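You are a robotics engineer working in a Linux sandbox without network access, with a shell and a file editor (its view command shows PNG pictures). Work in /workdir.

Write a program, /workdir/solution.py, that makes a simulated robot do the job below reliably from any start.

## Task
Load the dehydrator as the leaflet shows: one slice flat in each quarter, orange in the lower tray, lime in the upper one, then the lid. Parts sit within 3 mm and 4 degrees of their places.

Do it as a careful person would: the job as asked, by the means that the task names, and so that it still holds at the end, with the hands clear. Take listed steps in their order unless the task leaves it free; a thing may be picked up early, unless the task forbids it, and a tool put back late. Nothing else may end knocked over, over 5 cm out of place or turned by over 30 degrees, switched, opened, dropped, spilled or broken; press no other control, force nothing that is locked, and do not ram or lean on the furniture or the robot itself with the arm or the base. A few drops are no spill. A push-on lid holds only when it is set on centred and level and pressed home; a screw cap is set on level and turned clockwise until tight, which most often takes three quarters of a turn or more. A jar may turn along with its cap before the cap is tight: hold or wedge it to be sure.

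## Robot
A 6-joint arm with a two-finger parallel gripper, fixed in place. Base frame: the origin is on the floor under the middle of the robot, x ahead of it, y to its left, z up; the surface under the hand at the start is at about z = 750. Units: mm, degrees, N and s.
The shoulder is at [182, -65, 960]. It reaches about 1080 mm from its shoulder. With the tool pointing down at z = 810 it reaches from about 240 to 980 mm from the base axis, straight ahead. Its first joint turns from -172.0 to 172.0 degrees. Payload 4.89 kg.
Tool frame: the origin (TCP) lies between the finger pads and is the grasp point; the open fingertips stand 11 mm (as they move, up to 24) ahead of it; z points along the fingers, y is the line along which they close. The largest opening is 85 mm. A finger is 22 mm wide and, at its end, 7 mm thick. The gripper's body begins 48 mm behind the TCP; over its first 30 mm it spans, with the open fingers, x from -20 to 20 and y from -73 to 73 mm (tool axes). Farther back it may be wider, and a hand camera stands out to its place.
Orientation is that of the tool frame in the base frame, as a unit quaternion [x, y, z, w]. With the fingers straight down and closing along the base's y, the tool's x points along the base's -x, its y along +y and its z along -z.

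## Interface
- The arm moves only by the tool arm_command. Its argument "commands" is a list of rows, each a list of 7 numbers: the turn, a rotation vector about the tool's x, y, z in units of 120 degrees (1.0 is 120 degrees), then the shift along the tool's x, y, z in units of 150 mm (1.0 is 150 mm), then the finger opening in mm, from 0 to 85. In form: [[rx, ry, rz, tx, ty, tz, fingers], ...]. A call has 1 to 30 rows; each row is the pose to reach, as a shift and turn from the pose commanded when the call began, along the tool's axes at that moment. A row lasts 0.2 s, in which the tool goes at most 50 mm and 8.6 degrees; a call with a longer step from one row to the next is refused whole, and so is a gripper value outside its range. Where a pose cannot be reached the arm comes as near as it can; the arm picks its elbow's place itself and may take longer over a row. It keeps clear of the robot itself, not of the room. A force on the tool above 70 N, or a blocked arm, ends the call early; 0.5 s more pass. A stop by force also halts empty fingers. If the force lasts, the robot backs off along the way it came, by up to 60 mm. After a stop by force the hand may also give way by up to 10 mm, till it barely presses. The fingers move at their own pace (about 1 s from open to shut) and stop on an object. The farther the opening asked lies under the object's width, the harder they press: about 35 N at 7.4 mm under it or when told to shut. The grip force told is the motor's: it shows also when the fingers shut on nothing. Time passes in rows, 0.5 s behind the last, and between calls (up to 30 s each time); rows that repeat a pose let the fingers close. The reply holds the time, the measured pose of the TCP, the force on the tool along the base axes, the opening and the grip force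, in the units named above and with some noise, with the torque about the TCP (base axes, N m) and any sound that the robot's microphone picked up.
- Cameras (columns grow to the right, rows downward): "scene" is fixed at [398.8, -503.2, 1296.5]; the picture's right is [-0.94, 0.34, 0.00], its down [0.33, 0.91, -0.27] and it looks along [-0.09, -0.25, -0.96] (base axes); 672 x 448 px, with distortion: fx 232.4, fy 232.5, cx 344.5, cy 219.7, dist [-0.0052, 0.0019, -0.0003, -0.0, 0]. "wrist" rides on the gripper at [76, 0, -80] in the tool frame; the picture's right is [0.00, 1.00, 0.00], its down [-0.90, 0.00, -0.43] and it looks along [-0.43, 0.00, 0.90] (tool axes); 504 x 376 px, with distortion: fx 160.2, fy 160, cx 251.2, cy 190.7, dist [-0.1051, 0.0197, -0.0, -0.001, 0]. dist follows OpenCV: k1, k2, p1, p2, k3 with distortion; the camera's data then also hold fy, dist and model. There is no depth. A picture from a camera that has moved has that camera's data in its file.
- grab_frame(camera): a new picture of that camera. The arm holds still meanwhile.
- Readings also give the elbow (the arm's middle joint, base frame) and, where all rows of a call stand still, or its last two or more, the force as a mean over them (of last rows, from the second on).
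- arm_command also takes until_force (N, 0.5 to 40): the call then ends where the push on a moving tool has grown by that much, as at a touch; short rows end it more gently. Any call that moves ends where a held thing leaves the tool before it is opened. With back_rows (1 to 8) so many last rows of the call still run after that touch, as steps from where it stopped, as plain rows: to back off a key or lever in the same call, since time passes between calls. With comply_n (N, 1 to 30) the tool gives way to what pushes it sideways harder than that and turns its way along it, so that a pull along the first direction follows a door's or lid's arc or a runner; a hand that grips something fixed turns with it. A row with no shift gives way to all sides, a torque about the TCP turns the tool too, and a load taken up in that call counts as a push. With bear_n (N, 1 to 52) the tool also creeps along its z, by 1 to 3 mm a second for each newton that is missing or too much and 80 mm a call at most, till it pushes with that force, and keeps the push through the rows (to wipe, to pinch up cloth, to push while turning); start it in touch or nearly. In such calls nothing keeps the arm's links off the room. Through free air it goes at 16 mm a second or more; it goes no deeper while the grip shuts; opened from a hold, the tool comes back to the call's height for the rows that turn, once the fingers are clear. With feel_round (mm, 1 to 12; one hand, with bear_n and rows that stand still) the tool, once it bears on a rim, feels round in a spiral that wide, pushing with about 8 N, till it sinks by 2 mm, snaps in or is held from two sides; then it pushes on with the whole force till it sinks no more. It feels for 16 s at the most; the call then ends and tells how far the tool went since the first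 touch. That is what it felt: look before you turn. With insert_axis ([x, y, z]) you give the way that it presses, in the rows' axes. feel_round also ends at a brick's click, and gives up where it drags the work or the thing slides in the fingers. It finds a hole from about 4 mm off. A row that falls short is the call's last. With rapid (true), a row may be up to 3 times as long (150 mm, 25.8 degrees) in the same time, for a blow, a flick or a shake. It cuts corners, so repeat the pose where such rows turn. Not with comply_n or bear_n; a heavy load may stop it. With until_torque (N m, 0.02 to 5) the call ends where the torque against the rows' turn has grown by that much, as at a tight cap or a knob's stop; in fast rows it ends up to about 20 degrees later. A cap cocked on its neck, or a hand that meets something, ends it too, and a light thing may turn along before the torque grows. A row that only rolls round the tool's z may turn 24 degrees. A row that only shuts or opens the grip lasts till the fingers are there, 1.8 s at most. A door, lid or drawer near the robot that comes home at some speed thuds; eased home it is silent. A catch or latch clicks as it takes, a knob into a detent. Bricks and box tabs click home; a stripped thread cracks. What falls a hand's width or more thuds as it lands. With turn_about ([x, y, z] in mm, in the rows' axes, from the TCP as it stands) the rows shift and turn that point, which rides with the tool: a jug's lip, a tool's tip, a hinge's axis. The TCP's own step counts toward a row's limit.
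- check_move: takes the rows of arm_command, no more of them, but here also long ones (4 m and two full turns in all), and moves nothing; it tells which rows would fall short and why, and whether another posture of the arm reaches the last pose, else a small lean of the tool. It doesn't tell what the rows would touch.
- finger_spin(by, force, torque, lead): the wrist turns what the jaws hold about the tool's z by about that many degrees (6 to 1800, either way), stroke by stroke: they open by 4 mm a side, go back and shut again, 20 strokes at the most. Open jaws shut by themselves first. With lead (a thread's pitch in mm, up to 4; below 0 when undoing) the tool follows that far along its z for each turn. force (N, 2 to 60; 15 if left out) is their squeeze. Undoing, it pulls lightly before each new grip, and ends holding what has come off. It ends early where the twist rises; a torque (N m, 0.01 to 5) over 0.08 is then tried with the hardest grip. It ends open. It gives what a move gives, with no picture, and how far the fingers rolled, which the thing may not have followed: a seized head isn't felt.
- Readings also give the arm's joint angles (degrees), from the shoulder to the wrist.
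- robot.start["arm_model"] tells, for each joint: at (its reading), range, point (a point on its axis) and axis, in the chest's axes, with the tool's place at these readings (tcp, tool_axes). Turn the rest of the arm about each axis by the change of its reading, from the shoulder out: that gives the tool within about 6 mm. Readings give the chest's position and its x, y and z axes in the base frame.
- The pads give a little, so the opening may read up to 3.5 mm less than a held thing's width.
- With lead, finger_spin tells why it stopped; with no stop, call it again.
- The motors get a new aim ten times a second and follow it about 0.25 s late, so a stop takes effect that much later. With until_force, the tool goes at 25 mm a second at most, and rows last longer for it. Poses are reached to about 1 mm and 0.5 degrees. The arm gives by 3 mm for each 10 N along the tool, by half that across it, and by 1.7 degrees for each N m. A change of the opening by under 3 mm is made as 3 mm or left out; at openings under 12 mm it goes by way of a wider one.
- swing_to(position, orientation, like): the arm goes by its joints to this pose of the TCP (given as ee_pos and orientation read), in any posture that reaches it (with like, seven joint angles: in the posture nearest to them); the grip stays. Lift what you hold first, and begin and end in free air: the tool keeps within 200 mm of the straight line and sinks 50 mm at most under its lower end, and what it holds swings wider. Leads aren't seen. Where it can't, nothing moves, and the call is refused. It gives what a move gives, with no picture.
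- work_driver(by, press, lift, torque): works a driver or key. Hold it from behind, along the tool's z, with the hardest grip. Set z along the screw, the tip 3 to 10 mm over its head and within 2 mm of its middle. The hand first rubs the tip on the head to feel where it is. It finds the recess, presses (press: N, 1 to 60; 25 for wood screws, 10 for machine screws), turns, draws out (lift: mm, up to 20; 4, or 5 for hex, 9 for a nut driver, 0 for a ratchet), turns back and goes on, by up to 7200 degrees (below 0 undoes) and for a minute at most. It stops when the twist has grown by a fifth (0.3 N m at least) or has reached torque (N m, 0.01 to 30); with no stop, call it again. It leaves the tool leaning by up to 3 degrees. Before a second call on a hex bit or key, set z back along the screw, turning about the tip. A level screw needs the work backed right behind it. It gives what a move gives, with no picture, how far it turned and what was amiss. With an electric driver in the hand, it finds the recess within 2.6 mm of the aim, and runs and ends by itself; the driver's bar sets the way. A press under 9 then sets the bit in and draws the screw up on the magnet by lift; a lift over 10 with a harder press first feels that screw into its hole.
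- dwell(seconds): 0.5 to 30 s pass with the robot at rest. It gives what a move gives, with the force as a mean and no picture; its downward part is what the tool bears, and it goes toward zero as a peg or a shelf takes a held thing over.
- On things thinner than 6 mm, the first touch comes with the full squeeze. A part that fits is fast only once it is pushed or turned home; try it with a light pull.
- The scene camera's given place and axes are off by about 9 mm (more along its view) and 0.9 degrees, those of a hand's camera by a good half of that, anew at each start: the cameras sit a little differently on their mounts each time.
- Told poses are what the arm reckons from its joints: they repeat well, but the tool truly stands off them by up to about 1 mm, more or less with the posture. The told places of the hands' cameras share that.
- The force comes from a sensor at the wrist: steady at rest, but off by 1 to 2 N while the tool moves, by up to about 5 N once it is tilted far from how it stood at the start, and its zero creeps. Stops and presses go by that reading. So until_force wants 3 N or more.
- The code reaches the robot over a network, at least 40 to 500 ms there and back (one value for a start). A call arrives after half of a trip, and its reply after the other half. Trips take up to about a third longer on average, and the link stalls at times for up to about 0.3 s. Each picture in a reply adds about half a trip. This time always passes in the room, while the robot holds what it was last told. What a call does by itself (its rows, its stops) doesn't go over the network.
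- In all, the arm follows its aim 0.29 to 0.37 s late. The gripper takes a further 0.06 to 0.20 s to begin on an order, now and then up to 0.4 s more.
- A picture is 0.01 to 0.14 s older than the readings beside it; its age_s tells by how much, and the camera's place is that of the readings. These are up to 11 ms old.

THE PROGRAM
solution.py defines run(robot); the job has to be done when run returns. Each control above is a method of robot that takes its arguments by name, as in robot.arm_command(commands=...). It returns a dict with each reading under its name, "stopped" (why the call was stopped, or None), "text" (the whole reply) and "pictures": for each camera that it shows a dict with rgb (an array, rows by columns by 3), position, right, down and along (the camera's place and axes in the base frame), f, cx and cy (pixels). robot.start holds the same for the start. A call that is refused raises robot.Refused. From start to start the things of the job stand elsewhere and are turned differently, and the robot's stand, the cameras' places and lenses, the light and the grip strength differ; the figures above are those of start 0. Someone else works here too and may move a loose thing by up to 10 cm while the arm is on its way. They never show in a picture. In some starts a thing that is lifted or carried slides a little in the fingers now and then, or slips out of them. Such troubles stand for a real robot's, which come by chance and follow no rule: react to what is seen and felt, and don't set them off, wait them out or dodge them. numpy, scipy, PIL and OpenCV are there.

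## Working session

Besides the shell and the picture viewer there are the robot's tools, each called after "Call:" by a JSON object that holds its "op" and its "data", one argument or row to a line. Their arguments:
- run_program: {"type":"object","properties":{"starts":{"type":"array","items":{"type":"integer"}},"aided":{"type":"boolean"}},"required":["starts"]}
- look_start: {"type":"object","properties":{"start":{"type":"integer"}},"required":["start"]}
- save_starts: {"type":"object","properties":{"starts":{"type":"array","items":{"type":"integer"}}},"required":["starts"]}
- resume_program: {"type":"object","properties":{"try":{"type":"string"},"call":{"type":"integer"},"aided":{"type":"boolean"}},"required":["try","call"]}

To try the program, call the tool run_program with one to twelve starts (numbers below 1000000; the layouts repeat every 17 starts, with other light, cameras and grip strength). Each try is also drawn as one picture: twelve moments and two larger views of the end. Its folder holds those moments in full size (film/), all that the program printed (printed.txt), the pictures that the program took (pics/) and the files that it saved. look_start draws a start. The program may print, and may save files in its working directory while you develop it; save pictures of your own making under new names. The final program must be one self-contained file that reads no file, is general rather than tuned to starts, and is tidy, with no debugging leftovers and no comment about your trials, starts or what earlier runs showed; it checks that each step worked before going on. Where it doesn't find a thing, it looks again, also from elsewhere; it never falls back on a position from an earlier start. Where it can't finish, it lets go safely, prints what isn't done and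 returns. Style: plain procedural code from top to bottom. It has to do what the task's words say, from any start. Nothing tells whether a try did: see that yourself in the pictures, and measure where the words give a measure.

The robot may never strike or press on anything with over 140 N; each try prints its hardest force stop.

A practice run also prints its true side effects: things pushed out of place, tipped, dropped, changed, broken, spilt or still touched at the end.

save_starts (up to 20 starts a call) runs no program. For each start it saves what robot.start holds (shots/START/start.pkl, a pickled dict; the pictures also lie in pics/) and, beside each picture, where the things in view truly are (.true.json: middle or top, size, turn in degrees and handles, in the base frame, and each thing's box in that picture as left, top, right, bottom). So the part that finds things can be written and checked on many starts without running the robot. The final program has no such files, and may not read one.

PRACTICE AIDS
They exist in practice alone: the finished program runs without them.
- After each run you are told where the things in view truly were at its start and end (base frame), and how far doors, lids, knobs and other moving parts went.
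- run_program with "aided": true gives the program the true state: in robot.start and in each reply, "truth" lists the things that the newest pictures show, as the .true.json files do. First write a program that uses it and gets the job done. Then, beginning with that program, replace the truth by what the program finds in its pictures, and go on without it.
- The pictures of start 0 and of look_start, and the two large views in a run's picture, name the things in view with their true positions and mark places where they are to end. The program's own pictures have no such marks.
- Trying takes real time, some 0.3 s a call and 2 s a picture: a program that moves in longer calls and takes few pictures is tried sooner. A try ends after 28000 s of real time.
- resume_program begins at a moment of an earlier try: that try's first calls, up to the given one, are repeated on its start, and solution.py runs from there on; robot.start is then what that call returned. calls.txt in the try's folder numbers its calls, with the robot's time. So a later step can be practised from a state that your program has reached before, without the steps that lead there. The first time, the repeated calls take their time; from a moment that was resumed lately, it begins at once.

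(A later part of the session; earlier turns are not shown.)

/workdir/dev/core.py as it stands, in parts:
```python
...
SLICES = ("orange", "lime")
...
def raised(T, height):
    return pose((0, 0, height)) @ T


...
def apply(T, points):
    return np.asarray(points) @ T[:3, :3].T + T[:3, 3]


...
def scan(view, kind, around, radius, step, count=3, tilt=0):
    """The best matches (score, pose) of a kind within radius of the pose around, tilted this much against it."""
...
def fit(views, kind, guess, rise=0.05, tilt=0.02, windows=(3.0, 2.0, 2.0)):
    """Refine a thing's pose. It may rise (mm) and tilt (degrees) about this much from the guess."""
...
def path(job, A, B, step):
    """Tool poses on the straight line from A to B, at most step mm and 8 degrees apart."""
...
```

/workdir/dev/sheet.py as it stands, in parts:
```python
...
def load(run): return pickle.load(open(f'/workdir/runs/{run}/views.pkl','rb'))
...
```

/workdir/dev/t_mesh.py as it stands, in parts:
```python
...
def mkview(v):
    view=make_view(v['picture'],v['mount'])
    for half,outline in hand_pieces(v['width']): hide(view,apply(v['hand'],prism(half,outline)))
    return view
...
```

```bash
cd /workdir/dev; cat p4_job.py
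```

```text
# ---------------------------------------------------------------- looking round

def long_way(things):
    """The horizontal direction in which these things are spread out most."""
    places = np.array([thing.pose[:3, 3] * [1, 1, 0] for thing in things])
    return np.linalg.svd(places - places.mean(0))[2][0]


def in_range(job, T):
    return 300 < np.linalg.norm(T[:2, 3] - job.arm.shoulder[:2]) < 1120


def first_glance(job):
    """Find the work area in the first pictures. Its things stand in a row; inwards points across that row."""
    trays = []
    for view in map(make_view, job.robot.start["pictures"].values()):
        for x, y in ((x, y) for x in (-680, 0, 680) for y in (-680, 0, 680)):
            seen = glimpse(view, ("tray",), pose((x, y, 0)) @ job.hand, 345, job.table)
            trays += [tray for tray in seen if in_range(job, tray.pose)]
    trays.sort(key=lambda tray: -tray.quality)
    trays = trays[:1] + [tray for tray in trays if apart(tray.pose, trays[0].pose) > 120][:1]
    middle = np.mean([tray.pose[:2, 3] for tray in trays], 0) if trays else job.hand[:2, 3]
    outwards = np.r_[middle, 0] / np.linalg.norm(middle)
    across = np.cross(long_way(trays), [0, 0, 1]) if len(trays) > 1 else outwards
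    job.middle = level(*(middle if trays else 750 * outwards[:2]), job.table)
    job.inwards = across * np.sign(across @ outwards) if abs(across @ outwards) > 0.5 else outwards


def facing_robot(job):
    return np.degrees(np.arctan2(-job.inwards[1], -job.inwards[0]))


def on_stack(job, thing):
    return bool(job.stack) and apart(thing.pose, job.stack[0].pose) < (85 if thing.kind in SLICES else 160)


def survey(job, attempt):
    """Look over the worktop, each attempt from another place, and renew the list of loose things."""
    side, distance, turn = [(0, 350, 0), (250, 300, 0), (-250, 300, 0), (0, 270, -60),
                            (480, 330, 0), (-480, 330, -30)][attempt % 6]
    T = pose(side * np.cross(job.inwards, [0, 0, 1]) - 30 * job.inwards) @ job.middle
    T[:2, 3] *= min(1.0, 830 / np.hypot(*T[:2, 3]))
    view = look_down(job, T, distance, heading=facing_robot(job) + turn)
    seen = [thing for thing in glimpse(view, ("tray", "lid", "base") + SLICES, T, 600, job.table)
            if in_range(job, thing.pose) and not on_stack(job, thing)]
    for thing in seen:
        remember(job, thing)
    for kind in SLICES:
        row = [thing for thing in seen if thing.kind == kind]
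        if len(row) >= 3:
            job.rows[kind] = long_way(row[:4])
    return seen


def remember(job, thing):
    """Put a thing on the list of loose things, in place of what was thought to be there."""
    room = 20 if thing.kind in SLICES else 100
    job.loose = [other for other in job.loose
                 if (other.kind in SLICES) != (thing.kind in SLICES) or apart(other.pose, thing.pose) > room]
    job.loose.append(thing)


def forget(job, thing):
    job.loose = [other for other in job.loose if other is not thing]


def top_of(kind, T):
    return raised(level(*T[:3, 3]), HEIGHT[kind])


def floors(job, thing):
    """The heights at which a thing can lie flat at its place."""
    if thing.kind not in SLICES:
        rim = [seat(job)[2, 3], seat(job)[2, 3] + NESTING] if on_stack(job, thing) else []
        return rim + [job.table]
    if on_stack(job, thing) and len(job.stack) > 1:
        return [job.stack[-1].pose[2, 3] + TRAY_FLOOR]
    return [job.table + RACK_HEIGHT, job.table, job.table + TRAY_FLOOR]


def second_look(job, thing):
    """Measure a slice's height and tilt with one more picture from the side."""
    kind, first, (x, y) = thing.kind, thing.marks[0].view, thing.pose[:2, 3]
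    towards = job.stack[0].pose[:3, 3] - (0 if on_stack(job, thing) else 400) * job.inwards
    aside = (towards - thing.pose[:3, 3]) * [1, 1, 0]
    views = [first, look_down(job, top_of(kind, thing.pose), 160, 100 * aside / np.linalg.norm(aside))]
    guesses = [thing.pose] + [level(x, y, propped(kind, z, tilt)) @ T
                              for tilt in (0, 14, 30) for z in floors(job, thing) for T in tilted(tilt)]
    fits = []
    for guess in guesses:
        fits.append(fit(views, kind, guess, rise=10, tilt=15, windows=(5.0, 3.0, 2.0, 2.0)))
        if fits[-1].quality > 0.82:
            break
    thing = max(fits, key=lambda other: other.quality)
    floor = min(floors(job, thing), key=lambda z: abs(z - thing.pose[2, 3]))
    if abs(floor - thing.pose[2, 3]) < 3 and tilt_of(thing.pose) < 5:
        thing.pose = level(*fit([first], kind, level(*thing.pose[:2, 3], floor)).pose[:2, 3], floor)
    return thing


def things_near(job, view, guess):
    """The loose things of a guess's kind that a view of its place shows, flat or else askew."""
    kind, inside = guess.kind, on_stack(job, guess)
    if kind in SLICES:
        radius, count, heights, rise = 20 if inside else 125, 5, floors(job, guess)[:2], 3
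    else:
        radius, count, heights, rise = 125, 2, floors(job, guess)[:1], 10
    searches = [(heights, (0,)), (floors(job, guess), (0, 10, 21, 33))]
    if not job.stack:
        searches = [(job.table + np.array([-12, -6, 0, 6, 12]), (0,))]
    for heights, tilts in searches:
        found = spot(view, kind, guess.pose, radius, heights, count, tilts, rise=rise, tilt=8)
        found = [thing for thing in found
                 if all(np.linalg.norm(thing.pose[:3, 3] - part.pose[:3, 3]) > 12 for part in job.stack[1:])
                 or kind in SLICES]
        if kind in SLICES and not inside:
            found = [thing for thing in found if has_colour(view, thing) and not on_stack(job, thing)]
        if any(apart(thing.pose, guess.pose) < HALF_SIZE[kind] * 1.5 for thing in found):
            break
    return found


def examine(job, guess):
    """Look closely where a thing is thought to be. Gives the nearest one of its kind, measured, or None."""
    kind = guess.kind
    forget(job, guess)
    for _ in range(3):
        distance = 170 if kind in SLICES else 190
        facing = guess.pose[:3, 2] * [1, 1, 0] * (0 if kind in SLICES else distance)
        found = things_near(job, look_down(job, top_of(kind, guess.pose), distance, facing), guess)
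        if not found:
            return None
        for other in found:
            remember(job, other)
        thing = min(found, key=lambda other: apart(other.pose, guess.pose))
        forget(job, thing)
        if apart(thing.pose, guess.pose) < 30 and (kind in SLICES or tilt_of(thing.pose) < tilt_of(guess.pose) + 8):
            break
        guess = thing
    if kind in SLICES:
        thing = second_look(job, thing)
    elif tilt_of(thing.pose) < 1:
        thing.pose = level(*thing.pose[:3, 3], yaw_of(thing.pose))
    if not is_there(thing):
        return None
    remember(job, thing)
    return thing


def find(job, kind, rank):
    """A loose thing of this kind, measured closely; the one that ranks lowest is tried first."""
    for attempt in range(7):
        for _ in range(5):
            guesses = [thing for thing in job.loose if thing.kind == kind]
            thing = guesses and examine(job, min(guesses, key=rank))
            if thing:
                return thing
        survey(job, attempt)
    raise Trouble(f"no {kind} was found")


def feel_table(job, base):
    """The worktop's height, from a light touch on the base's floor."""
    probes = [level(*base.pose[:2, 3], safe_height(job) + 24) @ pointing_down(yaw_of(job.hand), lean)
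              for lean in (0, 10, 20)]
    job.opening = 0.0
    travel(job, next((T for T in probes if reachable(job, T)), probes[0]))
    set_fingers(job, 0)
    if not move(job, raised(job.hand, -55), 3.0, feel=4):
        raise Trouble("the base's floor was not felt")
    return apply(job.hand, [[x, 0, finger_reach(0)] for x in (-11, 11)])[:, 2].min() - BASE_FLOOR


def calibrate(job):
    """Find the base, feel its height, and learn from several views of it how the camera sits on the hand."""
    base = find(job, "base", lambda thing: -thing.quality)
    table, fits = None, []
    for turn, distance, side in ((45, 150, 0), (0, 190, 90), (0, 190, -90), (-45, 270, 0), (-100, 130, 0),
                                 (-170, 190, 0)):
        shift = apply(level(0, 0, 0, facing_robot(job)), (0, side, 0))
        view = look_down(job, top_of("base", base.pose), distance, shift, facing_robot(job) + turn)
        found = spot(view, "base", base.pose, 25, base.pose[2, 3] + np.array([-5, 0, 5]), 1, rise=10, tilt=2)
        fits += found[:1]
        if found and table is None and turn <= -100:
            table = feel_table(job, found[0])
    if len(fits) < 5 or table is None:
        raise Trouble("the base was not seen from all sides")

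    marks = [thing.marks[0] for thing in fits]
    frames = [level(*base.pose[:2, 3], table, yaw_of(base.pose) + quarter_turns(base.pose, thing.pose))
              for thing in fits]

    def errors(x):
        return [misfit(m, pose((x[6], x[7], 0)) @ frame @ level(0, 0, 0, x[8]), 0, m.view.told @ pose(x[:3], x[3:6]))
                for m, frame in zip(marks, frames)]

    x = np.zeros(9)
    for _ in range(2):
        x = solve(lambda x: np.concatenate(errors(x)), [10, 10, 10, 1, 1, 1, 30, 30, 5], x)
    if max(np.median(abs(part)) for part in errors(x)) > 0.7:
        raise Trouble("the views of the base do not agree")
    job.mount, job.table = pose(x[:3], x[3:6]), table
    base.pose = level(*base.pose[:2, 3] + x[6:8], table, yaw_of(base.pose) + x[8])
    job.stack, job.loose, job.middle = [base], [], base.pose


def quarter_turns(A, B):
    """The multiple of 90 degrees that best turns A into B."""
    return 90 * np.round((yaw_of(B) - yaw_of(A)) / 90)


def upright_like(T, model):
    """T made level, at the height of model and turned like it but for less than 45 degrees."""
    return level(*T[:2, 3], model[2, 3], yaw_of(T) - quarter_turns(model, T))


# ---------------------------------------------------------------- the stack

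def seat(job):
    """Where the next tray or the lid belongs: on the top part, and as near the base's axis as that allows."""
    base, top = job.stack[0].pose, job.stack[-1]
    share = min(1.0, max(0.5, PLAY / (apart(base, top.pose) + 1e-9)))
    x, y = share * base[:2, 3] + (1 - share) * top.pose[:2, 3]
    yaw = (yaw_of(base) + yaw_of(top.pose) - quarter_turns(base, top.pose)) / 2
    return level(x, y, top.pose[2, 3] + HEIGHT[top.kind] - NESTING, yaw)


def lies_at(T, target, tolerance=2.5):
    turn = yaw_of(np.linalg.inv(target) @ upright_like(T, target))
    return apart(T, target) < tolerance and abs(turn) < 2 and tilt_of(T) < 1 and abs(T[2, 3] - target[2, 3]) < 3.2


def quarters(job):
    """The places of the slices in the top tray."""
    tray = job.stack[-1].pose
    floor = shifted(seat(job), np.r_[(tray[:2, 3] + job.stack[0].pose[:2, 3]) / 2, tray[2, 3] + TRAY_FLOOR])
    return [floor @ level(x, y, 0) for x in (-QUARTER, QUARTER) for y in (-QUARTER, QUARTER)]


def follow_stack(job, seen):
    """Take over where the top of the stack is seen to be. A tray may shift a little in the rim below."""
    top = job.stack[-1].pose
    seen = upright_like(seen, top)
    for thing in job.stack[-1:] if lies_at(seen, top) else job.stack:
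        thing.pose = seen @ np.linalg.inv(top) @ thing.pose


def check_stack(job):
    """Look at the top of the stack, and follow it if it has been moved. Gives the view."""
    top = job.stack[-1]
    where = top.pose
    for turn, distance in ((0, 185), (0, 185), (40, 300), (0, 185), (-40, 330), (0, 185)):
        view = look_down(job, top_of(top.kind, where), distance, heading=yaw_of(job.hand) + turn)
        found = [thing for thing in [fit([view], top.kind, where)] if thing.quality > 0.7]
        found = found or spot(view, top.kind, where, distance * 0.7, [top.pose[2, 3]])
        if found and apart(found[0].pose, where) < 30 and distance < 200:
            follow_stack(job, found[0].pose)
            return view
        where = found[0].pose if found else where
    raise Trouble("the dehydrator was not found again")


def check_slices(job, kind):
    """Look into the top tray. Gives the quarters that still lack a slice, and the slices that lie wrong."""
    view = check_stack(job)
    places, hidden = quarters(job), covered(view, job.stack[-1].pose)
    placed, strays = [], []
    while len(hidden) >= 3:
        distances = np.linalg.norm(hidden[:, None] - hidden, axis=2)
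        middle = hidden[distances[(distances < 16).sum(1).argmax()] < 24].mean(0)
        guess = SimpleNamespace(kind=kind, pose=level(*middle[:2], places[0][2, 3]))
        found = spot(view, kind, guess.pose, 15, [guess.pose[2, 3]], 1, rise=0.5, tilt=0.5)
        tolerance = 2.6 if any(apart(guess.pose, T) < 15 for T in job.failed) else 1.9
        if found and any(apart(found[0].pose, T) < tolerance for T in places):
            placed.append(found[0])
        else:
            strays.append(found[0] if found else guess)
        hidden = hidden[np.linalg.norm(hidden - middle, axis=1) > 24]
    job.loose = [thing for thing in job.loose if not on_stack(job, thing)] + strays
    return [T for T in places if all(apart(T, thing.pose) > 5 for thing in placed)], strays


# ---------------------------------------------------------------- taking and setting down

def pick(job, thing, grip):
    kind, up = thing.kind, thing.pose[:3, 2]
    job.opening = grip.opening
    travel(job, pose(28 * up) @ grip.pick)
    if abs(job.width - grip.opening) > 1.5:
        set_fingers(job, grip.opening)
    move(job, pose(28 * up) @ grip.pick)
    again = fit([take_view(job)], kind, thing.pose, rise=0.3, tilt=0.5)
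    if not is_there(again) or apart(again.pose, thing.pose) > 3:
        raise Trouble(f"the {kind} is no longer where it was")

    # The fingertips advance as they close, so feel first whether there is room for that.
    advance = finger_reach(GRIP_WIDTH[kind]) - finger_reach(job.width) + 0.4
    move(job, pose(-advance * up) @ grip.pick, 4.0, feel=4)
    short = (job.hand[:3, 3] - grip.pick[:3, 3]) @ up + advance
    if short > (7.5 if tilt_of(thing.pose) > 5 else 4.5):
        job.failed.append(grip.pick)
        raise Trouble(f"the fingers met something on their way to the {kind}")
    move(job, pose(max(0.0, short) * up) @ grip.pick)
    forget(job, thing)
    grasp(job, thing, job.hand)
    move(job, raised(job.hand, 12), 4.0)


def grasp(job, thing, origin):
    kind = thing.kind
    set_fingers(job, GRIP_WIDTH[kind] - 3 if kind in SLICES else 0)
    job.held = SimpleNamespace(kind=kind, pose=np.linalg.inv(job.hand) @ thing.pose, origin=origin)
    if not holds(job):
        job.failed.append(job.hand)
        raise Trouble(f"the fingers missed the {kind}")


def see_in_hand(job, view):
    """Measure how the held thing sits in the fingers."""
    held = job.held
    guess = job.hand @ held.pose
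    freedom = dict(rise=0.5, tilt=6) if held.kind in SLICES else dict(rise=5, tilt=5)
    thing = fit([view], held.kind, guess, **freedom)
    if thing.quality < 0.7:
        guesses = [T for dz in (0, -4) for _, T in scan(view, held.kind, raised(guess, dz), 15, 1.0, 1)]
        fits = [fit([view], held.kind, T @ level(0, 0, 0, quarter_turns(T, guess)), **freedom) for T in guesses]
        thing = max(fits + [thing], key=lambda other: other.quality)
    if thing.quality < 0.5:
        raise Trouble(f"the {held.kind} is not seen in the fingers")
    held.pose = np.linalg.inv(job.hand) @ thing.pose


def hand_for(job, target, planned):
    """The tool pose, near the planned one, that puts the held thing on its target."""
    if job.held.kind in SLICES:
        return pose(target[:3, 3] + [0, 0, 3] - apply(planned @ job.held.pose, (0, 0, 3))) @ planned
    turn = quarter_turns(target, planned @ job.held.pose)
    return target @ level(0, 0, 0, turn) @ np.linalg.inv(job.held.pose)


def view_over_tray(job):
    """A picture whose camera is placed by the top tray in it, so that slices are measured against that tray."""
    view, top = take_view(job), job.stack[-1].pose
    trays = [fit([view], "tray", top, rise=1.5)]
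    if trays[0].quality < 0.7:
        trays += spot(view, "tray", top, 110, [top[2, 3]], 1, rise=1.5)
    tray = max(trays, key=lambda thing: thing.quality)
    if is_there(tray):
        if apart(tray.pose, top) > 4:
            raise Trouble("the dehydrator is no longer where it was")
        seen = tray.pose @ level(0, 0, 0, quarter_turns(tray.pose, top))
        view.camera = top @ np.linalg.inv(seen) @ view.camera
    return view


def put_slice(job, target, planned):
    """Set the held slice down, and shift it if it is seen to lie off its place."""
    held = job.held
    travel(job, hand_for(job, target, planned))
    see_in_hand(job, view_over_tray(job))
    H = hand_for(job, target, planned)
    move(job, raised(H, 30), 10.0)
    for last in (False, False, True):
        if not move(job, raised(H, -4), 3.0, feel=4) or job.hand[2, 3] > H[2, 3] + 5:
            raise Trouble(f"the {held.kind} did not come to rest at its place")
        release(job)
        thing = fit([view_over_tray(job)], held.kind, target, windows=(4.0, 2.0, 2.0))
        if last or not is_there(thing) or apart(thing.pose, target) < 1.2:
            break
        grasp(job, thing, held.origin)
        H = raised(hand_for(job, target, job.hand), -1)
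        move(job, raised(job.hand, 4), 4.0)
        move(job, raised(H, 5), 4.0)
    move(job, raised(job.hand, 28), 7.0)


def put_part(job, target, planned):
    """Lower the held tray or lid into the rim; where it lands on the rim, try a little to each side."""
    travel(job, hand_for(job, target, planned))
    for x, y in ((0, 0), (0, 1), (0, -1), (1, 0), (-1, 0), (1.5, 1.5), (-1.5, -1.5), (1.5, -1.5), (-1.5, 1.5)):
        see_in_hand(job, take_view(job))
        H = hand_for(job, target @ level(0.8 * x, 0.8 * y, 0), planned)
        move(job, raised(H, 10), 10.0)
        if not move(job, raised(H, -4), 1.5, feel=4):
            break
        if job.hand[2, 3] < H[2, 3] + 2.3:
            release(job)
            move(job, raised(job.hand, 28), 7.0)
            return
        move(job, raised(job.hand, 6), 3.0)
    raise Trouble(f"the {job.held.kind} did not come to rest in the rim")


def release(job):
    kind, job.held = job.held.kind, None
    set_fingers(job, release_opening(kind))


def let_go(job):
    """After trouble: set back what is still held, and bring the open hand up."""
    held = job.held
    if held and holds(job):
        try:
            travel(job, held.origin)
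            move(job, raised(held.origin, -10), 4.0, feel=4)
        except Trouble as trouble:
            print(f"While setting it back, {trouble}.")
    if held:
        where = (job.hand @ held.pose)[:2, 3]
        job.loose.append(SimpleNamespace(kind=held.kind, pose=level(*where, job.table), quality=1.0))
        release(job)
    move(job, lifted(job, job.hand), 15.0)


# ---------------------------------------------------------------- the job

def add_part(job, kind):
    """Put a tray or the lid on the stack, and see that it sits in the rim below."""
    oranges = [thing.pose[:3, 3] for thing in job.loose if thing.kind == "orange"] or [job.middle[:3, 3]]
    near_oranges = pose(np.median(oranges, 0))
    if not any(thing.kind == kind and on_stack(job, thing) for thing in job.loose):
        check_stack(job)
    thing = find(job, kind, lambda other: (not on_stack(job, other), apart(other.pose, near_oranges)))
    for tolerance in (1.3, 1.3, 1.8):
        if thing and not lies_at(thing.pose, seat(job), tolerance):
            grip = plan(job, thing, seat(job))
            pick(job, thing, grip)
            put_part(job, seat(job), grip.place)
            thing = examine(job, SimpleNamespace(kind=kind, pose=seat(job)))
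    if not thing or not lies_at(thing.pose, seat(job)):
        raise Trouble(f"the {kind} does not sit in the rim")
    forget(job, thing)
    thing.pose = upright_like(thing.pose, seat(job))
    job.stack.append(thing)


def fill_tray(job, kind):
    """Lay slices into the top tray until each quarter is seen to have one at its place."""
    for _ in range(9):
        free, strays = check_slices(job, kind)
        if not free:
            return
        if strays:
            thing = examine(job, strays[0])
            if not thing:
                raise Trouble("something in the tray could not be made out")
            target = min(free, key=lambda T: apart(T, thing.pose))
        else:
            thing = find(job, kind, lambda other: -apart(other.pose, job.stack[0].pose))
            target = max(free, key=lambda T: np.hypot(*T[:2, 3]))
        grip = plan(job, thing, target)
        pick(job, thing, grip)
        put_slice(job, target, grip.place)
    raise Trouble(f"the {kind} slices do not all lie at their places")


def run(robot):
    job = SimpleNamespace(robot=robot, arm=arm_sizes(robot.start), opening=85.0, held=None, mount=np.eye(4),
                          table=TABLE_GUESS, loose=[], stack=[], rows={}, failed=[])
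    note(job, robot.start)
    first_glance(job)
    steps = [("finding the base", calibrate, ()),
             ("finding the parts", survey, (0,)),
             ("the lower tray", add_part, ("tray",)),
             ("the orange slices", fill_tray, ("orange",)),
             ("the upper tray", add_part, ("tray",)),
             ("the lime slices", fill_tray, ("lime",)),
             ("the lid", add_part, ("lid",))]
    for number, (name, step, arguments) in enumerate(steps):
        for _ in range(8):
            try:
                step(job, *arguments)
                break
            except (Trouble, robot.Refused) as trouble:
                print(f"At {name}: {trouble}.")
                try:
                    let_go(job)
                except (Trouble, robot.Refused) as trouble:
                    print(f"While drawing back: {trouble}.")
        else:
            print("Not done:", ", ".join(name for name, _, _ in steps[number:]))
            return
    print("The dehydrator is loaded.")
```

```bash
cd /workdir/dev; cat tail_dev.py; cat lg.sh tr.sh; ls /workdir/runs | tail -30; ls /workdir/runs/018_start10
```

```text
# ======== dev logging (not part of the final program)
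import pickle as _pk, time as _time, traceback as _tb
_LOG = open('log.txt', 'w'); _VIEWS = []; _TRUTH = {}; _N = [0, 0.0]
def _f(T): return f"({T[0,3]:.1f},{T[1,3]:.1f},{T[2,3]:.1f} y{yaw_of(T):.1f} t{tilt_of(T):.1f})"
def _s(a):
    if isinstance(a, np.ndarray) and a.shape == (4, 4): return _f(a)
    if isinstance(a, SimpleNamespace):
        if hasattr(a, 'kind'): return f"{a.kind}{_f(a.pose)}q{getattr(a,'quality',0):.2f}"
        if hasattr(a, 'pick'): return f"cost {a.cost:.1f} pick {_f(a.pick)} place {_f(a.place)} open {a.opening}"
        if hasattr(a, 'picture'): return f"view{getattr(a,'n','')}"
        return ''
    if isinstance(a, (list, tuple)): return '[' + ' '.join(_s(x) for x in a) + ']'
    if isinstance(a, float): return f'{a:.1f}'
    return '' if callable(a) else str(a)
def _log(*a): print(f'[{_N[0]} {_N[1]:.0f}s]', *a, file=_LOG, flush=True)
def _wrap(name):
    f = globals()[name]
    def g(*a, **k):
        try: r = f(*a, **k)
        except Trouble as e:
            _log(name, _s(a[1:]), 'TROUBLE', e); raise
        extra = ''
        if name == 'move': extra = f'at {_f(a[0].hand)} w{a[0].width} F{a[0].squeeze}' + (' feel' if k.get('feel') else '')
        if name == 'calibrate': extra = f'mount {np.round(a[0].mount[:3,3],1)} {np.round(turn_between(np.eye(4), a[0].mount),2)} table {a[0].table:.1f} {_s(a[0].stack)}'
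        if name == 'see_in_hand': extra = a[0].held.kind + _f(a[0].hand @ a[0].held.pose) + ' in hand ' + str(np.round(a[0].held.pose[:3, 3], 1))
        if name in ('check_stack', 'check_slices'): extra = _s(a[0].stack)
        if name == 'take_view':
            r.n = len(_VIEWS); job = a[0]
            _VIEWS.append(dict(picture=r.picture, mount=job.mount, hand=job.hand, width=job.width, truth=_TRUTH.get('last'), call=_N[0], held=job.held and (job.held.kind, job.held.pose)))
        _log(name, _s(a[1:]), '->', _s(r), extra); return r
    globals()[name] = g
for _n in 'move take_view survey examine find calibrate check_stack check_slices plan see_in_hand spot add_part fill_tray let_go set_fingers second_look follow_stack put_part put_slice pick'.split(): _wrap(_n)
_run = run
class _Proxy:
    def __init__(s, r): s.r = r; s.start = r.start; s.Refused = r.Refused
    def __getattr__(s, n):
        def g(**k):
            r = getattr(s.r, n)(**k); _N[0] += 1; _N[1] = r.get('clock', _N[1])
            if r.get('stopped') and 'changed by as much' not in r['stopped']: _log('STOPPED', r['stopped'])
            snd = [l for l in r['text'].split('\n') if 'sound' in l.lower() or 'heard' in l.lower()]
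            if snd: _log('SOUND', snd)
            if n == 'grab_frame' and 'truth' in r:
                _TRUTH['last'] = r['truth']
                now = [(t['name'].replace('dehydrator ', '').replace('drying ', '').replace(' slice', '').replace('draining ', ''), *[int(v) for v in t['centre']], int(t.get('yaw', 0)), t.get('tilt')) for t in r['truth'] if 'yaw' in t and any(k in t['name'] for k in ('dehyd', 'tray', 'slice', 'rack', 'leaflet'))]
                new = [t for t in now if t not in _TRUTH.setdefault('seen', set())]
                _TRUTH['seen'] |= set(now)
                if new: _log('TRUTH', new)
            return r
        return g
def _summary():
    pass
def run(robot):
    t0 = _time.process_time()
    try: _run(_Proxy(robot))
    except Exception: _log(_tb.format_exc()); raise
    finally:
        _pk.dump(_VIEWS, open('views.pkl', 'wb')); _summary(); _log('cpu', _time.process_time() - t0); _LOG.close()
#!/bin/bash
# lg.sh RUN FROM TO [width]  : log lines between calls FROM..TO without moves
awk -v a=$2 -v b=$3 '{n=substr($1,2)+0; if(n>=a&&n<=b)print}' /workdir/runs/$1/log.txt | grep -v "${SKIP:- move | set_fingers | take_view | find }" -E | sed -E 's/np.float64\(([0-9]+)[.0-9]*\)/\1/g; s/ y-?0.0 t0.0//g; s/([0-9]\.[0-9])[0-9]{3,}/\1/g' | cut -c1-${4:-230}
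#!/bin/bash
# lines before each step-level trouble
grep -vE " move | set_fingers | find | follow_stack | check_stack |take_view" /workdir/runs/$1/log.txt | sed -E 's/np.float64\(([0-9]+)[.0-9]*\)/\1/g; s/ y-?0.[01] t0.[01]//g; s/([0-9]\.[0-9])[0-9]{3,}/\1/g; s/ \[base.*//' | grep -E -m ${2:-2} -B${3:-7} "(add_part|fill_tray|calibrate) \[.*TROUBLE" | cut -c1-${4:-200}
014_start18
014_start19
014_start20
014_start21
014_start22
014_start23
014_start24
014_start25
014_start26
014_start27
014_start28
015_start18
015_start21
015_start24
015_start29
015_start30
015_start31
016_start3
016_start32
016_start33
016_start34
016_start35
016_start36
017_start33
018_start0
018_start10
018_start33
018_start35
018_start7
018_start8
calls.txt
film
film.png
log.txt
pics
printed.txt
solution.py
views.pkl
```

```bash
cd /workdir/dev; cat t_hover2.py; cat sheet.py; sed -n 1,40p t_mesh.py; cat ev.py
```

```text
from core import *
from sheet import load
from t_mesh import mkview
import sys,glob,os
rng=np.random.default_rng(0); rows=[]
for run in sys.argv[1:]:
    V=load(run)
    for i,v in enumerate(V):
        if not v['held'] or v['held'][0] not in SLICES: continue
        t=max([t for t in v['truth'] if 'tray' in t['name']],key=lambda t:t['centre'][2])
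        T=level(*t['centre'][:2],t['centre'][2]-15.2,t['yaw']); view=mkview(v)
        f=fit([view],'tray',T,rise=1.5)
        sc=scan(view,'tray',level(*T[:3,3]),110,1.25,3)
        g=[fit([view],'tray',S,rise=1.5) for _,S in sc]
        a=rng.uniform(0,6.3);r=rng.uniform(10,100)
        b=fit([view],'tray',T@level(r*np.cos(a),r*np.sin(a),0),rise=1.5)
        rows.append((f.quality,apart(f.pose,T),g[0].quality,apart(g[0].pose,T),b.quality))
        if f.quality<0.66 or apart(g[0].pose,T)>3.5 or b.quality>0.55: print(run,i,np.round(rows[-1],2),[(round(s,2),round(apart(S,T))) for s,S in sc], round(r))
rows=np.array(rows); print(np.quantile(rows,[0,.05,.5,.95,1],axis=0).round(2))
import sys, pickle, cv2, numpy as np
def load(run): return pickle.load(open(f'/workdir/runs/{run}/views.pkl','rb'))
def sheet(ims, out, cols=3, scale=1.0):
    ims=[cv2.resize(i,None,fx=scale,fy=scale,interpolation=cv2.INTER_CUBIC) for i in ims]
    while len(ims)%cols: ims.append(np.zeros_like(ims[0]))
    cv2.imwrite(out, np.vstack([np.hstack(ims[i:i+cols]) for i in range(0,len(ims),cols)])[...,::-1])
if __name__=='__main__':
    V=load(sys.argv[1]); ims=[]
    for n in sys.argv[2:]:
        im=np.ascontiguousarray(V[int(n)]['picture']['rgb']).copy()
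        cv2.putText(im,n,(4,16),0,0.6,(255,255,0),2); ims.append(im)
    sheet(ims,'/tmp/sheet.png',min(3,len(ims)), 1.0 if len(ims)>2 else 1.5)
from core import *
from sheet import load
import sys
np.set_printoptions(linewidth=200, precision=2, suppress=True)
def mkview(v):
    view=make_view(v['picture'],v['mount'])
    for half,outline in hand_pieces(v['width']): hide(view,apply(v['hand'],prism(half,outline)))
    return view
if __name__=='__main__':
  V=load('008_start1')
  for n,z in ((34,807),(45,832),(40,832)):
    view=mkview(V[n]); t=fit([view],'tray',level(414,-719,z,83.8))
    line=np.arange(-70,70.1,3.5)
    P=np.stack([*np.meshgrid(line,line),np.full((len(line),)*2,6.5)],-1)
    L=sample(view,'light',apply(t.pose,P))
    holes=L[1::2,1::2]; bars=(L[:-1:2,:-1:2]+L[2::2,:-1:2]+L[:-1:2,2::2]+L[2::2,2::2])/4
    c=(bars-holes)/(bars+10)
    print(n,t.quality); print(np.round(c*100).astype(int))
# last true places of the slices against the base's axis and against their tray (aided runs)
import re,glob,sys,numpy as np
from sheet import load
import os
for f in sorted(sum([glob.glob('/workdir/runs/%s_start*'%r) for r in sys.argv[1:]],[])):
    if not os.path.exists(f+'/views.pkl'): continue
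    V=load(os.path.basename(f)); base=None; S={}; P={}
    for v in V:
        for t in v['truth'] or []:
            if 'yaw' not in t: continue
            c=np.array(t['centre'],float)
            if 'base' in t['name']: y=np.radians(t['yaw']); R=np.array([[np.cos(y),np.sin(y)],[-np.sin(y),np.cos(y)]]); base=c[:2]+R[1]*1.0; by=t['yaw']
            if base is None or np.hypot(*(c[:2]-base))>80 or (v['held'] and v['held'][0] in t['name'] and c[2] not in (817,842,822,847)): continue
            l=R@(c[:2]-base)
            if 'slice' in t['name'] and c[2]<845: S[(t['name'][0],*np.sign(l))]=(l,c[2],t.get('tilt'))
            elif ('tray' in t['name'] or 'lid' in t['name']) and c[2]<875: P[int(round((c[2]-822)/25))]=(l,c[2],(t['yaw']-by+45)%90-45)
    eb=[np.hypot(*(l-41*np.sign(l))) for l,z,_ in S.values()]
    et=[np.hypot(*(l-P.get(int(k[0]=='l'),[0*l])[0]-41*np.sign(l))) for k,(l,z,_) in S.items()]
    print(os.path.basename(f),len(S),'slices vs base max %.1f vs tray max %.1f'%(max(eb+[0]),max(et+[0])),'z',sorted({int(z) for _,z,_ in S.values()}),'parts',[(round(float(np.hypot(*l)),1),int(z),int(y)) for k,(l,z,y) in sorted(P.items())])
```

```bash
cd /workdir/dev; grep -n "TROUBLE" /workdir/runs/018_start10/log.txt | head -20 | cut -c1-200; grep -n see_in_hand /workdir/runs/018_start10/log.txt | cut -c1-200
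```

```text
50:[32 79s] pick [tray(703.7,-789.1,750.7 y3.4 t0.0)q0.96 cost 32.4 pick (697.8,-786.1,790.1 y-26.6 t30.0) place (462.2,-778.0,846.2 y-29.3 t30.0) open 48.0] TROUBLE the tray is no longer where it was
51:[32 79s] add_part [tray] TROUBLE the tray is no longer where it was
119:[72 145s] fill_tray [orange] TROUBLE the orange was dropped on purpose
154:[92 181s] put_slice [(509.5,-821.4,813.8 y0.6 t0.0) (508.9,-820.8,834.6 y-44.4 t12.0)] TROUBLE the orange did not come to rest at its place
155:[92 181s] fill_tray [orange] TROUBLE the orange did not come to rest at its place
193:[116 229s] put_slice [(509.4,-821.4,813.8 y0.6 t0.0) (508.8,-820.8,834.6 y-44.4 t12.0)] TROUBLE the orange did not come to rest at its place
194:[116 229s] fill_tray [orange] TROUBLE the orange did not come to rest at its place
230:[139 273s] fill_tray [orange] TROUBLE the orange was dropped on purpose
262:[158 304s] fill_tray [orange] TROUBLE the orange was dropped on purpose
297:[178 338s] put_slice [(509.5,-821.3,813.8 y0.7 t0.0) (508.9,-820.7,834.6 y-44.3 t12.0)] TROUBLE the orange did not come to rest at its place
298:[178 338s] fill_tray [orange] TROUBLE the orange did not come to rest at its place
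336:[202 385s] put_slice [(509.5,-821.4,813.8 y0.6 t0.0) (508.9,-820.8,834.6 y-44.4 t12.0)] TROUBLE the orange did not come to rest at its place
337:[202 385s] fill_tray [orange] TROUBLE the orange did not come to rest at its place
473:[282 524s] plan [orange(592.1,-745.0,749.8 y0.0 t0.0)q1.00 (426.5,-740.3,813.8 y0.7 t0.0)] TROUBLE the fingers cannot get at the orange
474:[282 524s] fill_tray [orange] TROUBLE the fingers cannot get at the orange
79:[49 106s] see_in_hand [view16] -> None tray(468.3,-782.2,828.4 y0.7 t0.0) in hand [-18.1   1.2  37.1]
151:[90 175s] see_in_hand [view26] -> None orange(507.1,-820.0,855.4 y-34.8 t1.2) in hand [-5.9  0.5 24.3]
190:[114 223s] see_in_hand [view31] -> None orange(508.2,-819.8,855.6 y-33.8 t1.6) in hand [-6.1  0.2 24.5]
294:[176 333s] see_in_hand [view44] -> None orange(506.6,-820.5,855.1 y-34.8 t2.1) in hand [-6.3  0.3 25. ]
333:[200 379s] see_in_hand [view49] -> None orange(507.7,-820.9,855.4 y-34.4 t0.9) in hand [-6.5  0.7 24.5]
370:[224 425s] see_in_hand [view54] -> None orange(508.9,-820.8,858.6 y-34.2 t6.1) in hand [-4.3 -0.8 20.3]
407:[246 462s] see_in_hand [view60] -> None orange(428.1,-823.6,857.0 y-18.8 t1.3) in hand [ 1.   0.6 21.7]
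444:[268 501s] see_in_hand [view66] -> None orange(508.2,-739.3,856.1 y-29.5 t2.9) in hand [ 3.1  0.  23.3]
```

```bash
cd /workdir/dev; sed -n 135,156p /workdir/runs/018_start10/log.txt | sed -E 's/np.float64\(([0-9]+)[.0-9]*\)/\1/g' | cut -c1-260; python3 sheet.py 018_start10 25 26 31 54 60 66
```

```text
[80 155s] examine [orange(661.2,-618.8,767.2 y-0.0 t2.0)q0.96] -> orange(659.7,-618.4,763.8 y0.0 t0.0)q0.91 
[80 155s] find [orange ] -> orange(659.7,-618.4,763.8 y0.0 t0.0)q0.91 
[80 155s] plan [orange(659.7,-618.4,763.8 y0.0 t0.0)q0.91 (509.5,-821.4,813.8 y0.6 t0.0)] -> cost 45.6 pick (658.8,-618.3,784.6 y-10.0 t12.0) place (508.9,-820.8,834.6 y-44.4 t12.0) open 62.0 
[81 160s] move [(658.8,-618.3,880.6 y-10.0 t12.0) 45.0] -> False at (659.4,-617.9,880.3 y-9.9 t11.6) w62.1 F0.1
[82 163s] move [(658.8,-618.3,812.6 y-10.0 t12.0)] -> False at (660.1,-618.4,812.8 y-10.1 t12.3) w62.1 F0.0
[83 163s] take_view [] -> view25 
[84 166s] move [(658.8,-618.3,781.6 y-10.0 t12.0) 4.0] -> False at (659.1,-618.3,781.7 y-10.1 t12.3) w62.1 F0.0 feel
[85 167s] move [(658.8,-618.3,784.7 y-10.0 t12.0)] -> False at (658.7,-618.3,784.5 y-9.9 t11.8) w62.1 F0.1
[86 169s] set_fingers [47.0] -> None 
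[87 170s] move [(658.5,-618.3,796.8 y-9.8 t11.9) 4.0] -> False at (658.3,-617.8,796.4 y-9.8 t11.9) w49.3 F4.3
[87 170s] pick [orange(659.7,-618.4,763.8 y0.0 t0.0)q0.91 cost 45.6 pick (658.8,-618.3,784.6 y-10.0 t12.0) place (508.9,-820.8,834.6 y-44.4 t12.0) open 62.0] -> None 
[88 172s] move [(658.3,-617.8,880.5 y-9.8 t11.9) 25.0] -> False at (658.5,-618.2,880.5 y-9.8 t11.9) w49.3 F4.1
[89 175s] move [(508.4,-820.8,880.6 y-44.4 t12.0) 25.0] -> False at (507.9,-820.4,880.4 y-44.7 t11.7) w49.3 F4.6
[90 175s] TRUTH [('orange', 510, -822, 863, 174, 0)]
[90 175s] take_view [] -> view26 
[90 175s] spot [tray (468.1,-780.5,806.8 y0.6 t0.0) 110 [806.8] 1] -> [tray(467.9,-781.3,807.5 y0.6 t0.0)q0.68] 
[90 175s] see_in_hand [view26] -> None orange(507.1,-820.0,855.4 y-34.8 t1.2) in hand [-5.9  0.5 24.3]
[91 177s] move [(510.3,-821.6,868.8 y-44.4 t12.0) 10.0] -> False at (509.8,-821.9,868.5 y-44.6 t12.1) w49.3 F3.6
[92 181s] move [(510.3,-821.6,834.8 y-44.4 t12.0) 3.0] -> False at (510.7,-821.4,836.9 y-44.1 t12.0) w49.3 F4.0 feel
[92 181s] put_slice [(509.5,-821.4,813.8 y0.6 t0.0) (508.9,-820.8,834.6 y-44.4 t12.0)] TROUBLE the orange did not come to rest at its place
[92 181s] fill_tray [orange] TROUBLE the orange did not come to rest at its place
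[93 182s] move [(510.7,-821.4,880.6 y-44.1 t12.0) 25.0] -> False at (510.7,-821.1,878.1 y-44.1 t11.9) w49.3 F3.5
```

View /tmp/sheet.png

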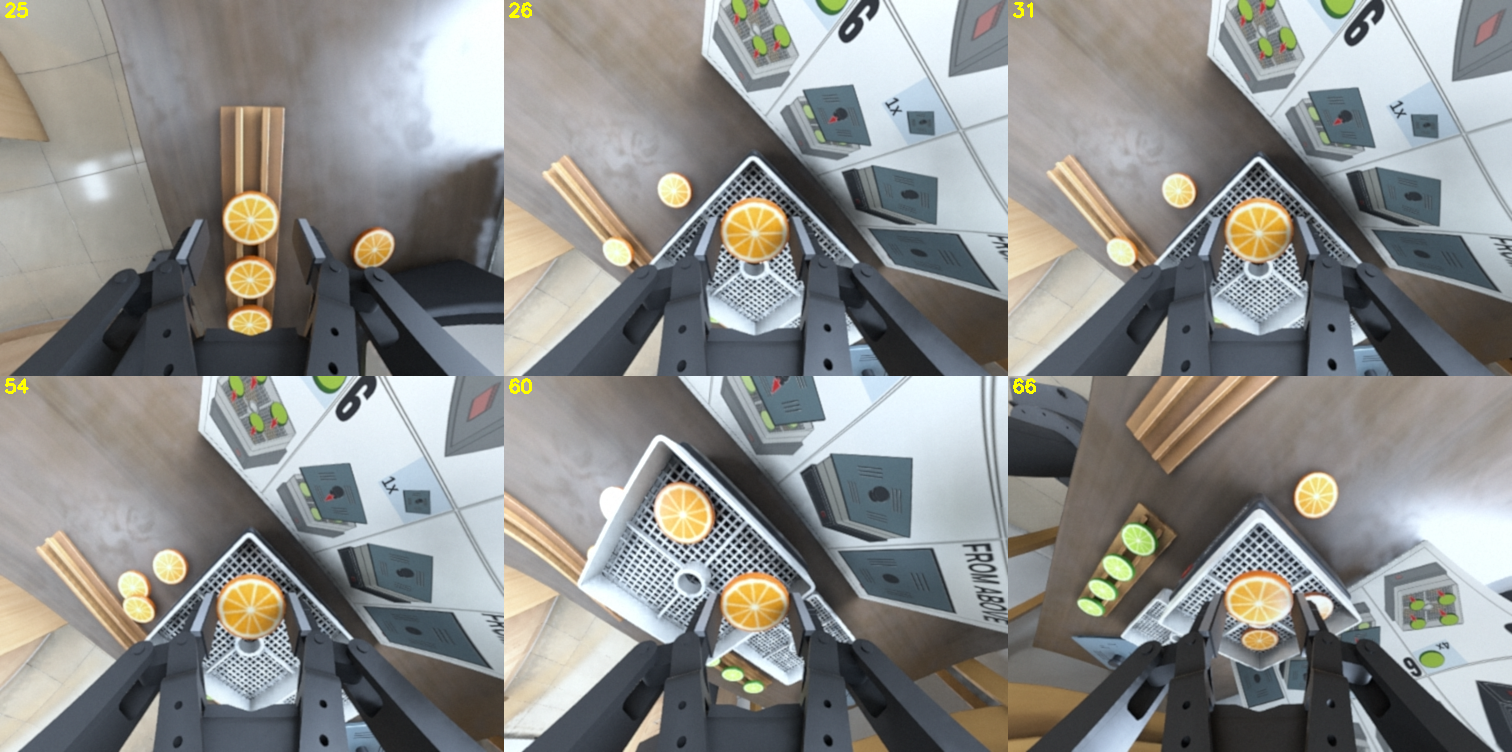

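```bash
cd /workdir/dev; cat > t_inhand.py <<'E'
from core import *
from sheet import load
from t_mesh import mkview
import sys,glob,os
rows=[]
for f in sorted(sum([glob.glob('/workdir/runs/%s*'%r) for r in sys.argv[1:]],[])):
    if not os.path.exists(f+'/views.pkl'): continue
    V=load(os.path.basename(f))
    for i,v in enumerate(V):
        if not v['held'] or v['held'][0] not in SLICES: continue
        kind=v['held'][0]; view=mkview(v); guess=v['hand']@v['held'][1]
        t=min([t for t in v['truth'] if kind in t['name'] and 'slice' in t['name']],key=lambda t:np.linalg.norm(np.array(t['centre'])-guess[:3,3]))
        c=np.array(t['centre'],float)
        fr=dict(rise=0.5,tilt=6)
        d=fit([view],kind,guess,**fr)
        s=[fit([view],kind,scan(view,kind,raised(guess,dz),15,1.0,1)[0][1],**fr) for dz in (0,-4)]
        e=lambda f:np.round(apply(f.pose,(0,0,3))-c,1)
        rows.append((d.quality,*e(d)))
        if d.quality<0.7: print(os.path.basename(f),i,kind,'guess',np.round(apply(guess,(0,0,3))-c,1),'direct %.2f'%d.quality,e(d),[(round(x.quality,2),list(map(float,e(x)))) for x in s])
rows=np.array(rows); print(len(rows)); print(np.quantile(rows,[0,.05,.5,.95,1],axis=0).round(2))
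E
python3 t_inhand.py 014 015 018 2>&1 | cut -c1-220; grep -n "^92\|^ *92" /workdir/runs/018_start10/calls.txt | cut -c1-300
```

```text
014_start17 33 orange guess [0.3 0.6 4. ] direct 0.59 [2.5 2.5 3.9] [(np.float64(0.84), [2.5, 3.9, 3.8]), (np.float64(0.88), [0.6, 1.6, -0.1])]
014_start26 28 orange guess [ 0.2 -0.4 -0.1] direct 0.68 [ 1.5 -0.8 -0. ] [(np.float64(0.65), [1.6, -0.9, -0.0]), (np.float64(0.59), [-0.7, 2.1, -3.9])]
014_start28 59 lime guess [-1.  -1.5 -0.6] direct 0.65 [-1.7 -1.2 -0.5] [(np.float64(0.76), [-1.7, -0.8, -0.5]), (np.float64(0.7), [-4.1, -2.8, -4.4])]
015_start24 26 orange guess [-0.8  0.  -0.3] direct 0.70 [ 1.5 -0.  -0.2] [(np.float64(0.76), [-0.6, 1.8, -0.3]), (np.float64(0.74), [-2.7, 3.6, -4.2])]
015_start24 39 orange guess [-0.4 -0.6  0. ] direct 0.69 [-2. -0.  0.] [(np.float64(0.66), [-2.0, -0.0, 0.0]), (np.float64(0.71), [-3.7, -2.1, -3.8])]
018_start10 26 orange guess [-1.   1.1 -0.6] direct 0.68 [-2.   0.  -0.7] [(np.float64(0.68), [-2.0, 0.1, -0.7]), (np.float64(0.7), [-3.4, 1.5, -4.5])]
018_start10 31 orange guess [-1.5  0.3 -0.5] direct 0.63 [-1.8 -0.1 -0.5] [(np.float64(0.66), [-1.7, -0.1, -0.5]), (np.float64(0.67), [-2.8, 1.5, -4.5])]
018_start10 44 orange guess [-0.8  0.9 -0.9] direct 0.59 [-1.1  0.6 -0.8] [(np.float64(0.76), [-1.4, -0.6, -1.0]), (np.float64(0.78), [-2.6, 1.0, -4.8])]
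018_start10 49 orange guess [-0.2  0.6 -0.7] direct 0.68 [-1.1  0.2 -0.7] [(np.float64(0.68), [-1.1, 0.2, -0.7]), (np.float64(0.81), [-2.7, 0.6, -4.6])]
164
[[ 0.59 -2.   -1.9  -3.  ]
 [ 0.7  -1.5  -1.58 -1.3 ]
 [ 0.91 -0.3  -0.3  -0.4 ]
 [ 1.    1.7   1.1   0.4 ]
 [ 1.    2.5   2.5   4.  ]]
92:92 180.8 s arm_command
```

```bash
cd /workdir/dev; grep -n "TROUBLE" /workdir/runs/018_start35/log.txt | head -20 | sed -E 's/\[(orange|lime|tray).*\] TROUBLE/ TROUBLE/' | cut -c1-160; SKIP=" take_view | find " ./lg.sh 018_start35 124 140 220
```

```text
200:[119 206s] pick  TROUBLE the orange is no longer where it was
201:[119 206s] fill_tray  TROUBLE the orange is no longer where it was
233:[134 230s] pick  TROUBLE the fingers missed the orange
234:[134 230s] fill_tray  TROUBLE the fingers missed the orange
268:[153 258s] fill_tray  TROUBLE the orange was dropped on purpose
303:[172 286s] fill_tray  TROUBLE the orange was dropped on purpose
328:[183 304s] pick  TROUBLE the orange is no longer where it was
329:[183 304s] fill_tray  TROUBLE the orange is no longer where it was
352:[193 323s] pick  TROUBLE the orange is no longer where it was
353:[193 323s] fill_tray  TROUBLE the orange is no longer where it was
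376:[203 341s] pick  TROUBLE the orange is no longer where it was
377:[203 341s] fill_tray  TROUBLE the orange is no longer where it was
400:[213 357s] pick  TROUBLE the orange is no longer where it was
401:[213 357s] fill_tray  TROUBLE the orange is no longer where it was
[124 213s] spot [orange (251.9,-562.3,757.4 y0.2 t16.5) 125 [763.0 749.0] 5 [0]] -> [orange(252.1,-560.2,746.6 y0.1 t4.0)q1.00 orange(181.7,-556.4,746.9 y0.0 t0.3)q1.00 orange(322.6,-563.4,745.5 y0.0 t0.8)q1.00] 
[124 213s] spot [orange (251.9,-562.3,757.4 y0.2 t16.5) 125 [763.0 749.0 756.0] 5 [0 10 21 33]] -> [orange(252.1,-560.2,746.6 y0.1 t4.0)q1.00 orange(181.7,-556.4,746.9 y0.0 t0.3)q1.00 orange(322.6,-563.4,745.5 y0.0 t0.8)
[124 213s] examine [orange(251.9,-562.3,757.4 y0.2 t16.5)q0.56] -> None 
[125 218s] move [(448.3,-477.2,878.0 y-45.5 t0.0) 45.0] -> False at (448.7,-476.6,878.7 y-45.5 t0.2) w85.1 F0.0
[126 218s] spot [orange (492.8,-522.6,765.3 y0.0 t0.7) 125 [763.0 749.0] 5 [0]] -> [orange(372.1,-570.8,746.2 y-0.0 t0.3)q1.00 orange(492.4,-522.4,765.6 y0.0 t1.2)q0.92] 
[127 220s] move [(418.6,-380.7,878.0 y-45.5 t0.0) 45.0] -> False at (418.7,-381.4,878.1 y-45.5 t0.2) w85.1 F0.1
[128 220s] second_look [orange(492.4,-522.4,765.6 y0.0 t1.2)q0.92] -> orange(492.3,-522.4,763.0)q0.89 
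[128 220s] examine [orange(492.8,-522.6,765.3 y0.0 t0.7)q0.94] -> orange(492.3,-522.4,763.0)q0.89 
[128 220s] plan [orange(492.3,-522.4,763.0)q0.89 (378.6,-674.9,813.0 y83.7 t0.0)] -> cost 10.5 pick (492.3,-522.4,781.9 y10.0 t0.0) place (378.6,-674.9,831.9 y38.7 t0.0) open 62.0 
[129 223s] move [(492.3,-522.4,878.0 y10.0 t0.0) 45.0] -> False at (492.4,-522.3,877.3 y10.0 t0.4) w62.5 F0.1
[130 224s] move [(492.3,-522.4,809.9 y10.0 t0.0)] -> False at (492.1,-522.1,810.5 y10.0 t0.4) w62.5 F0.1
[132 227s] move [(492.3,-522.4,778.8 y10.0 t0.0) 4.0] -> False at (492.3,-522.4,779.1 y10.0 t0.3) w62.5 F0.0 feel
[133 228s] move [(492.3,-522.4,782.2 y10.0 t0.0)] -> False at (492.2,-522.4,781.9 y10.0 t0.4) w62.5 F0.1
[134 230s] set_fingers [47.0] -> None 
[134 230s] pick [orange(492.3,-522.4,763.0)q0.89 cost 10.5 pick (492.3,-522.4,781.9 y10.0 t0.0) place (378.6,-674.9,831.9 y38.7 t0.0) open 62.0] TROUBLE the fingers missed the orange
[134 230s] fill_tray [orange] TROUBLE the fingers missed the orange
[135 232s] set_fingers [54.5] -> None 
[136 234s] move [(492.0,-522.2,878.0 y10.0 t0.4) 15.0] -> False at (492.0,-522.2,877.4 y10.0 t0.4) w54.4 F0.1
[136 234s] let_go [] -> None 
[137 236s] move [(353.6,-731.1,941.0 y10.0 t0.0) 45.0] -> False at (353.2,-730.8,941.6 y10.0 t0.1) w85.1 F0.0
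[138 236s] follow_stack [(415.0,-720.2,806.0 y83.7 t0.0)] -> None 
[138 236s] check_stack [] -> view41 [base(414.8,-720.0,749.0 y83.7 t0.0)q0.93 tray(415.0,-720.2,806.0 y83.7 t0.0)q0.90]
[138 236s] spot [orange (452.1,-766.6,813.0) 15 [813.0] 1] -> [orange(451.1,-765.6,813.1 y0.0 t0.2)q0.96] 
[138 236s] spot [orange (461.3,-683.1,813.0) 15 [813.0] 1] -> [orange(460.0,-684.0,813.0)q0.92] 
[138 236s] spot [orange (367.6,-759.7,813.0) 15 [813.0] 1] -> [orange(369.6,-757.0,813.0 y0.0 t0.1)q0.94] 
[138 236s] check_slices [orange] -> [[(378.6,-674.9,813.0 y83.7 t0.0)] []] [base(414.8,-720.0,749.0 y83.7 t0.0)q0.93 tray(415.0,-720.2,806.0 y83.7 t0.0)q0.90]
[139 238s] move [(429.7,-533.4,878.0 y10.0 t0.0) 45.0] -> False at (429.6,-533.6,876.9 y10.0 t0.4) w85.1 F0.1
[140 238s] spot [orange (492.3,-522.4,749.0) 125 [763.0 749.0] 5 [0]] -> [orange(371.8,-571.8,746.4 y0.0 t0.3)q1.00 orange(491.9,-521.9,765.2 y0.0 t1.2)q0.92] 
```

```bash
cd /workdir; cat > solution.py <<'E'
def run(robot):
    print(robot.start["text"])
    for k in range(2):
        r = robot.dwell(seconds=0.5)
        print(r["gripper_width"], r["grip_force"])
E
grep -h " move .*F[0-9]" runs/01[3-8]*/log.txt | grep -oE "w4[0-9]\.[0-9] F[0-9.]+|w50\.[0-9] F[0-9.]+" | awk '{w=substr($1,2); f=substr($2,2); k=int(w)" "int(f); c[k]++} END{for(k in c) print k, c[k]}' | sort -n -k1,1 -k2,2 | tr '\n' ';'
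```

```text
41 0 35;42 0 43;42 2 1;42 3 15;42 4 31;42 5 59;42 6 57;42 7 33;42 8 32;42 9 18;43 0 2;43 2 4;43 3 86;43 4 123;43 5 160;43 6 44;43 7 20;43 8 11;43 9 2;44 0 30;47 0 19;48 0 425;48 2 9;48 3 40;48 4 66;48 5 73;48 6 62;48 7 39;48 8 18;48 9 3;49 0 35;49 2 12;49 3 110;49 4 176;49 5 182;49 6 68;49 7 6;49 8 3;50 0 121;
```

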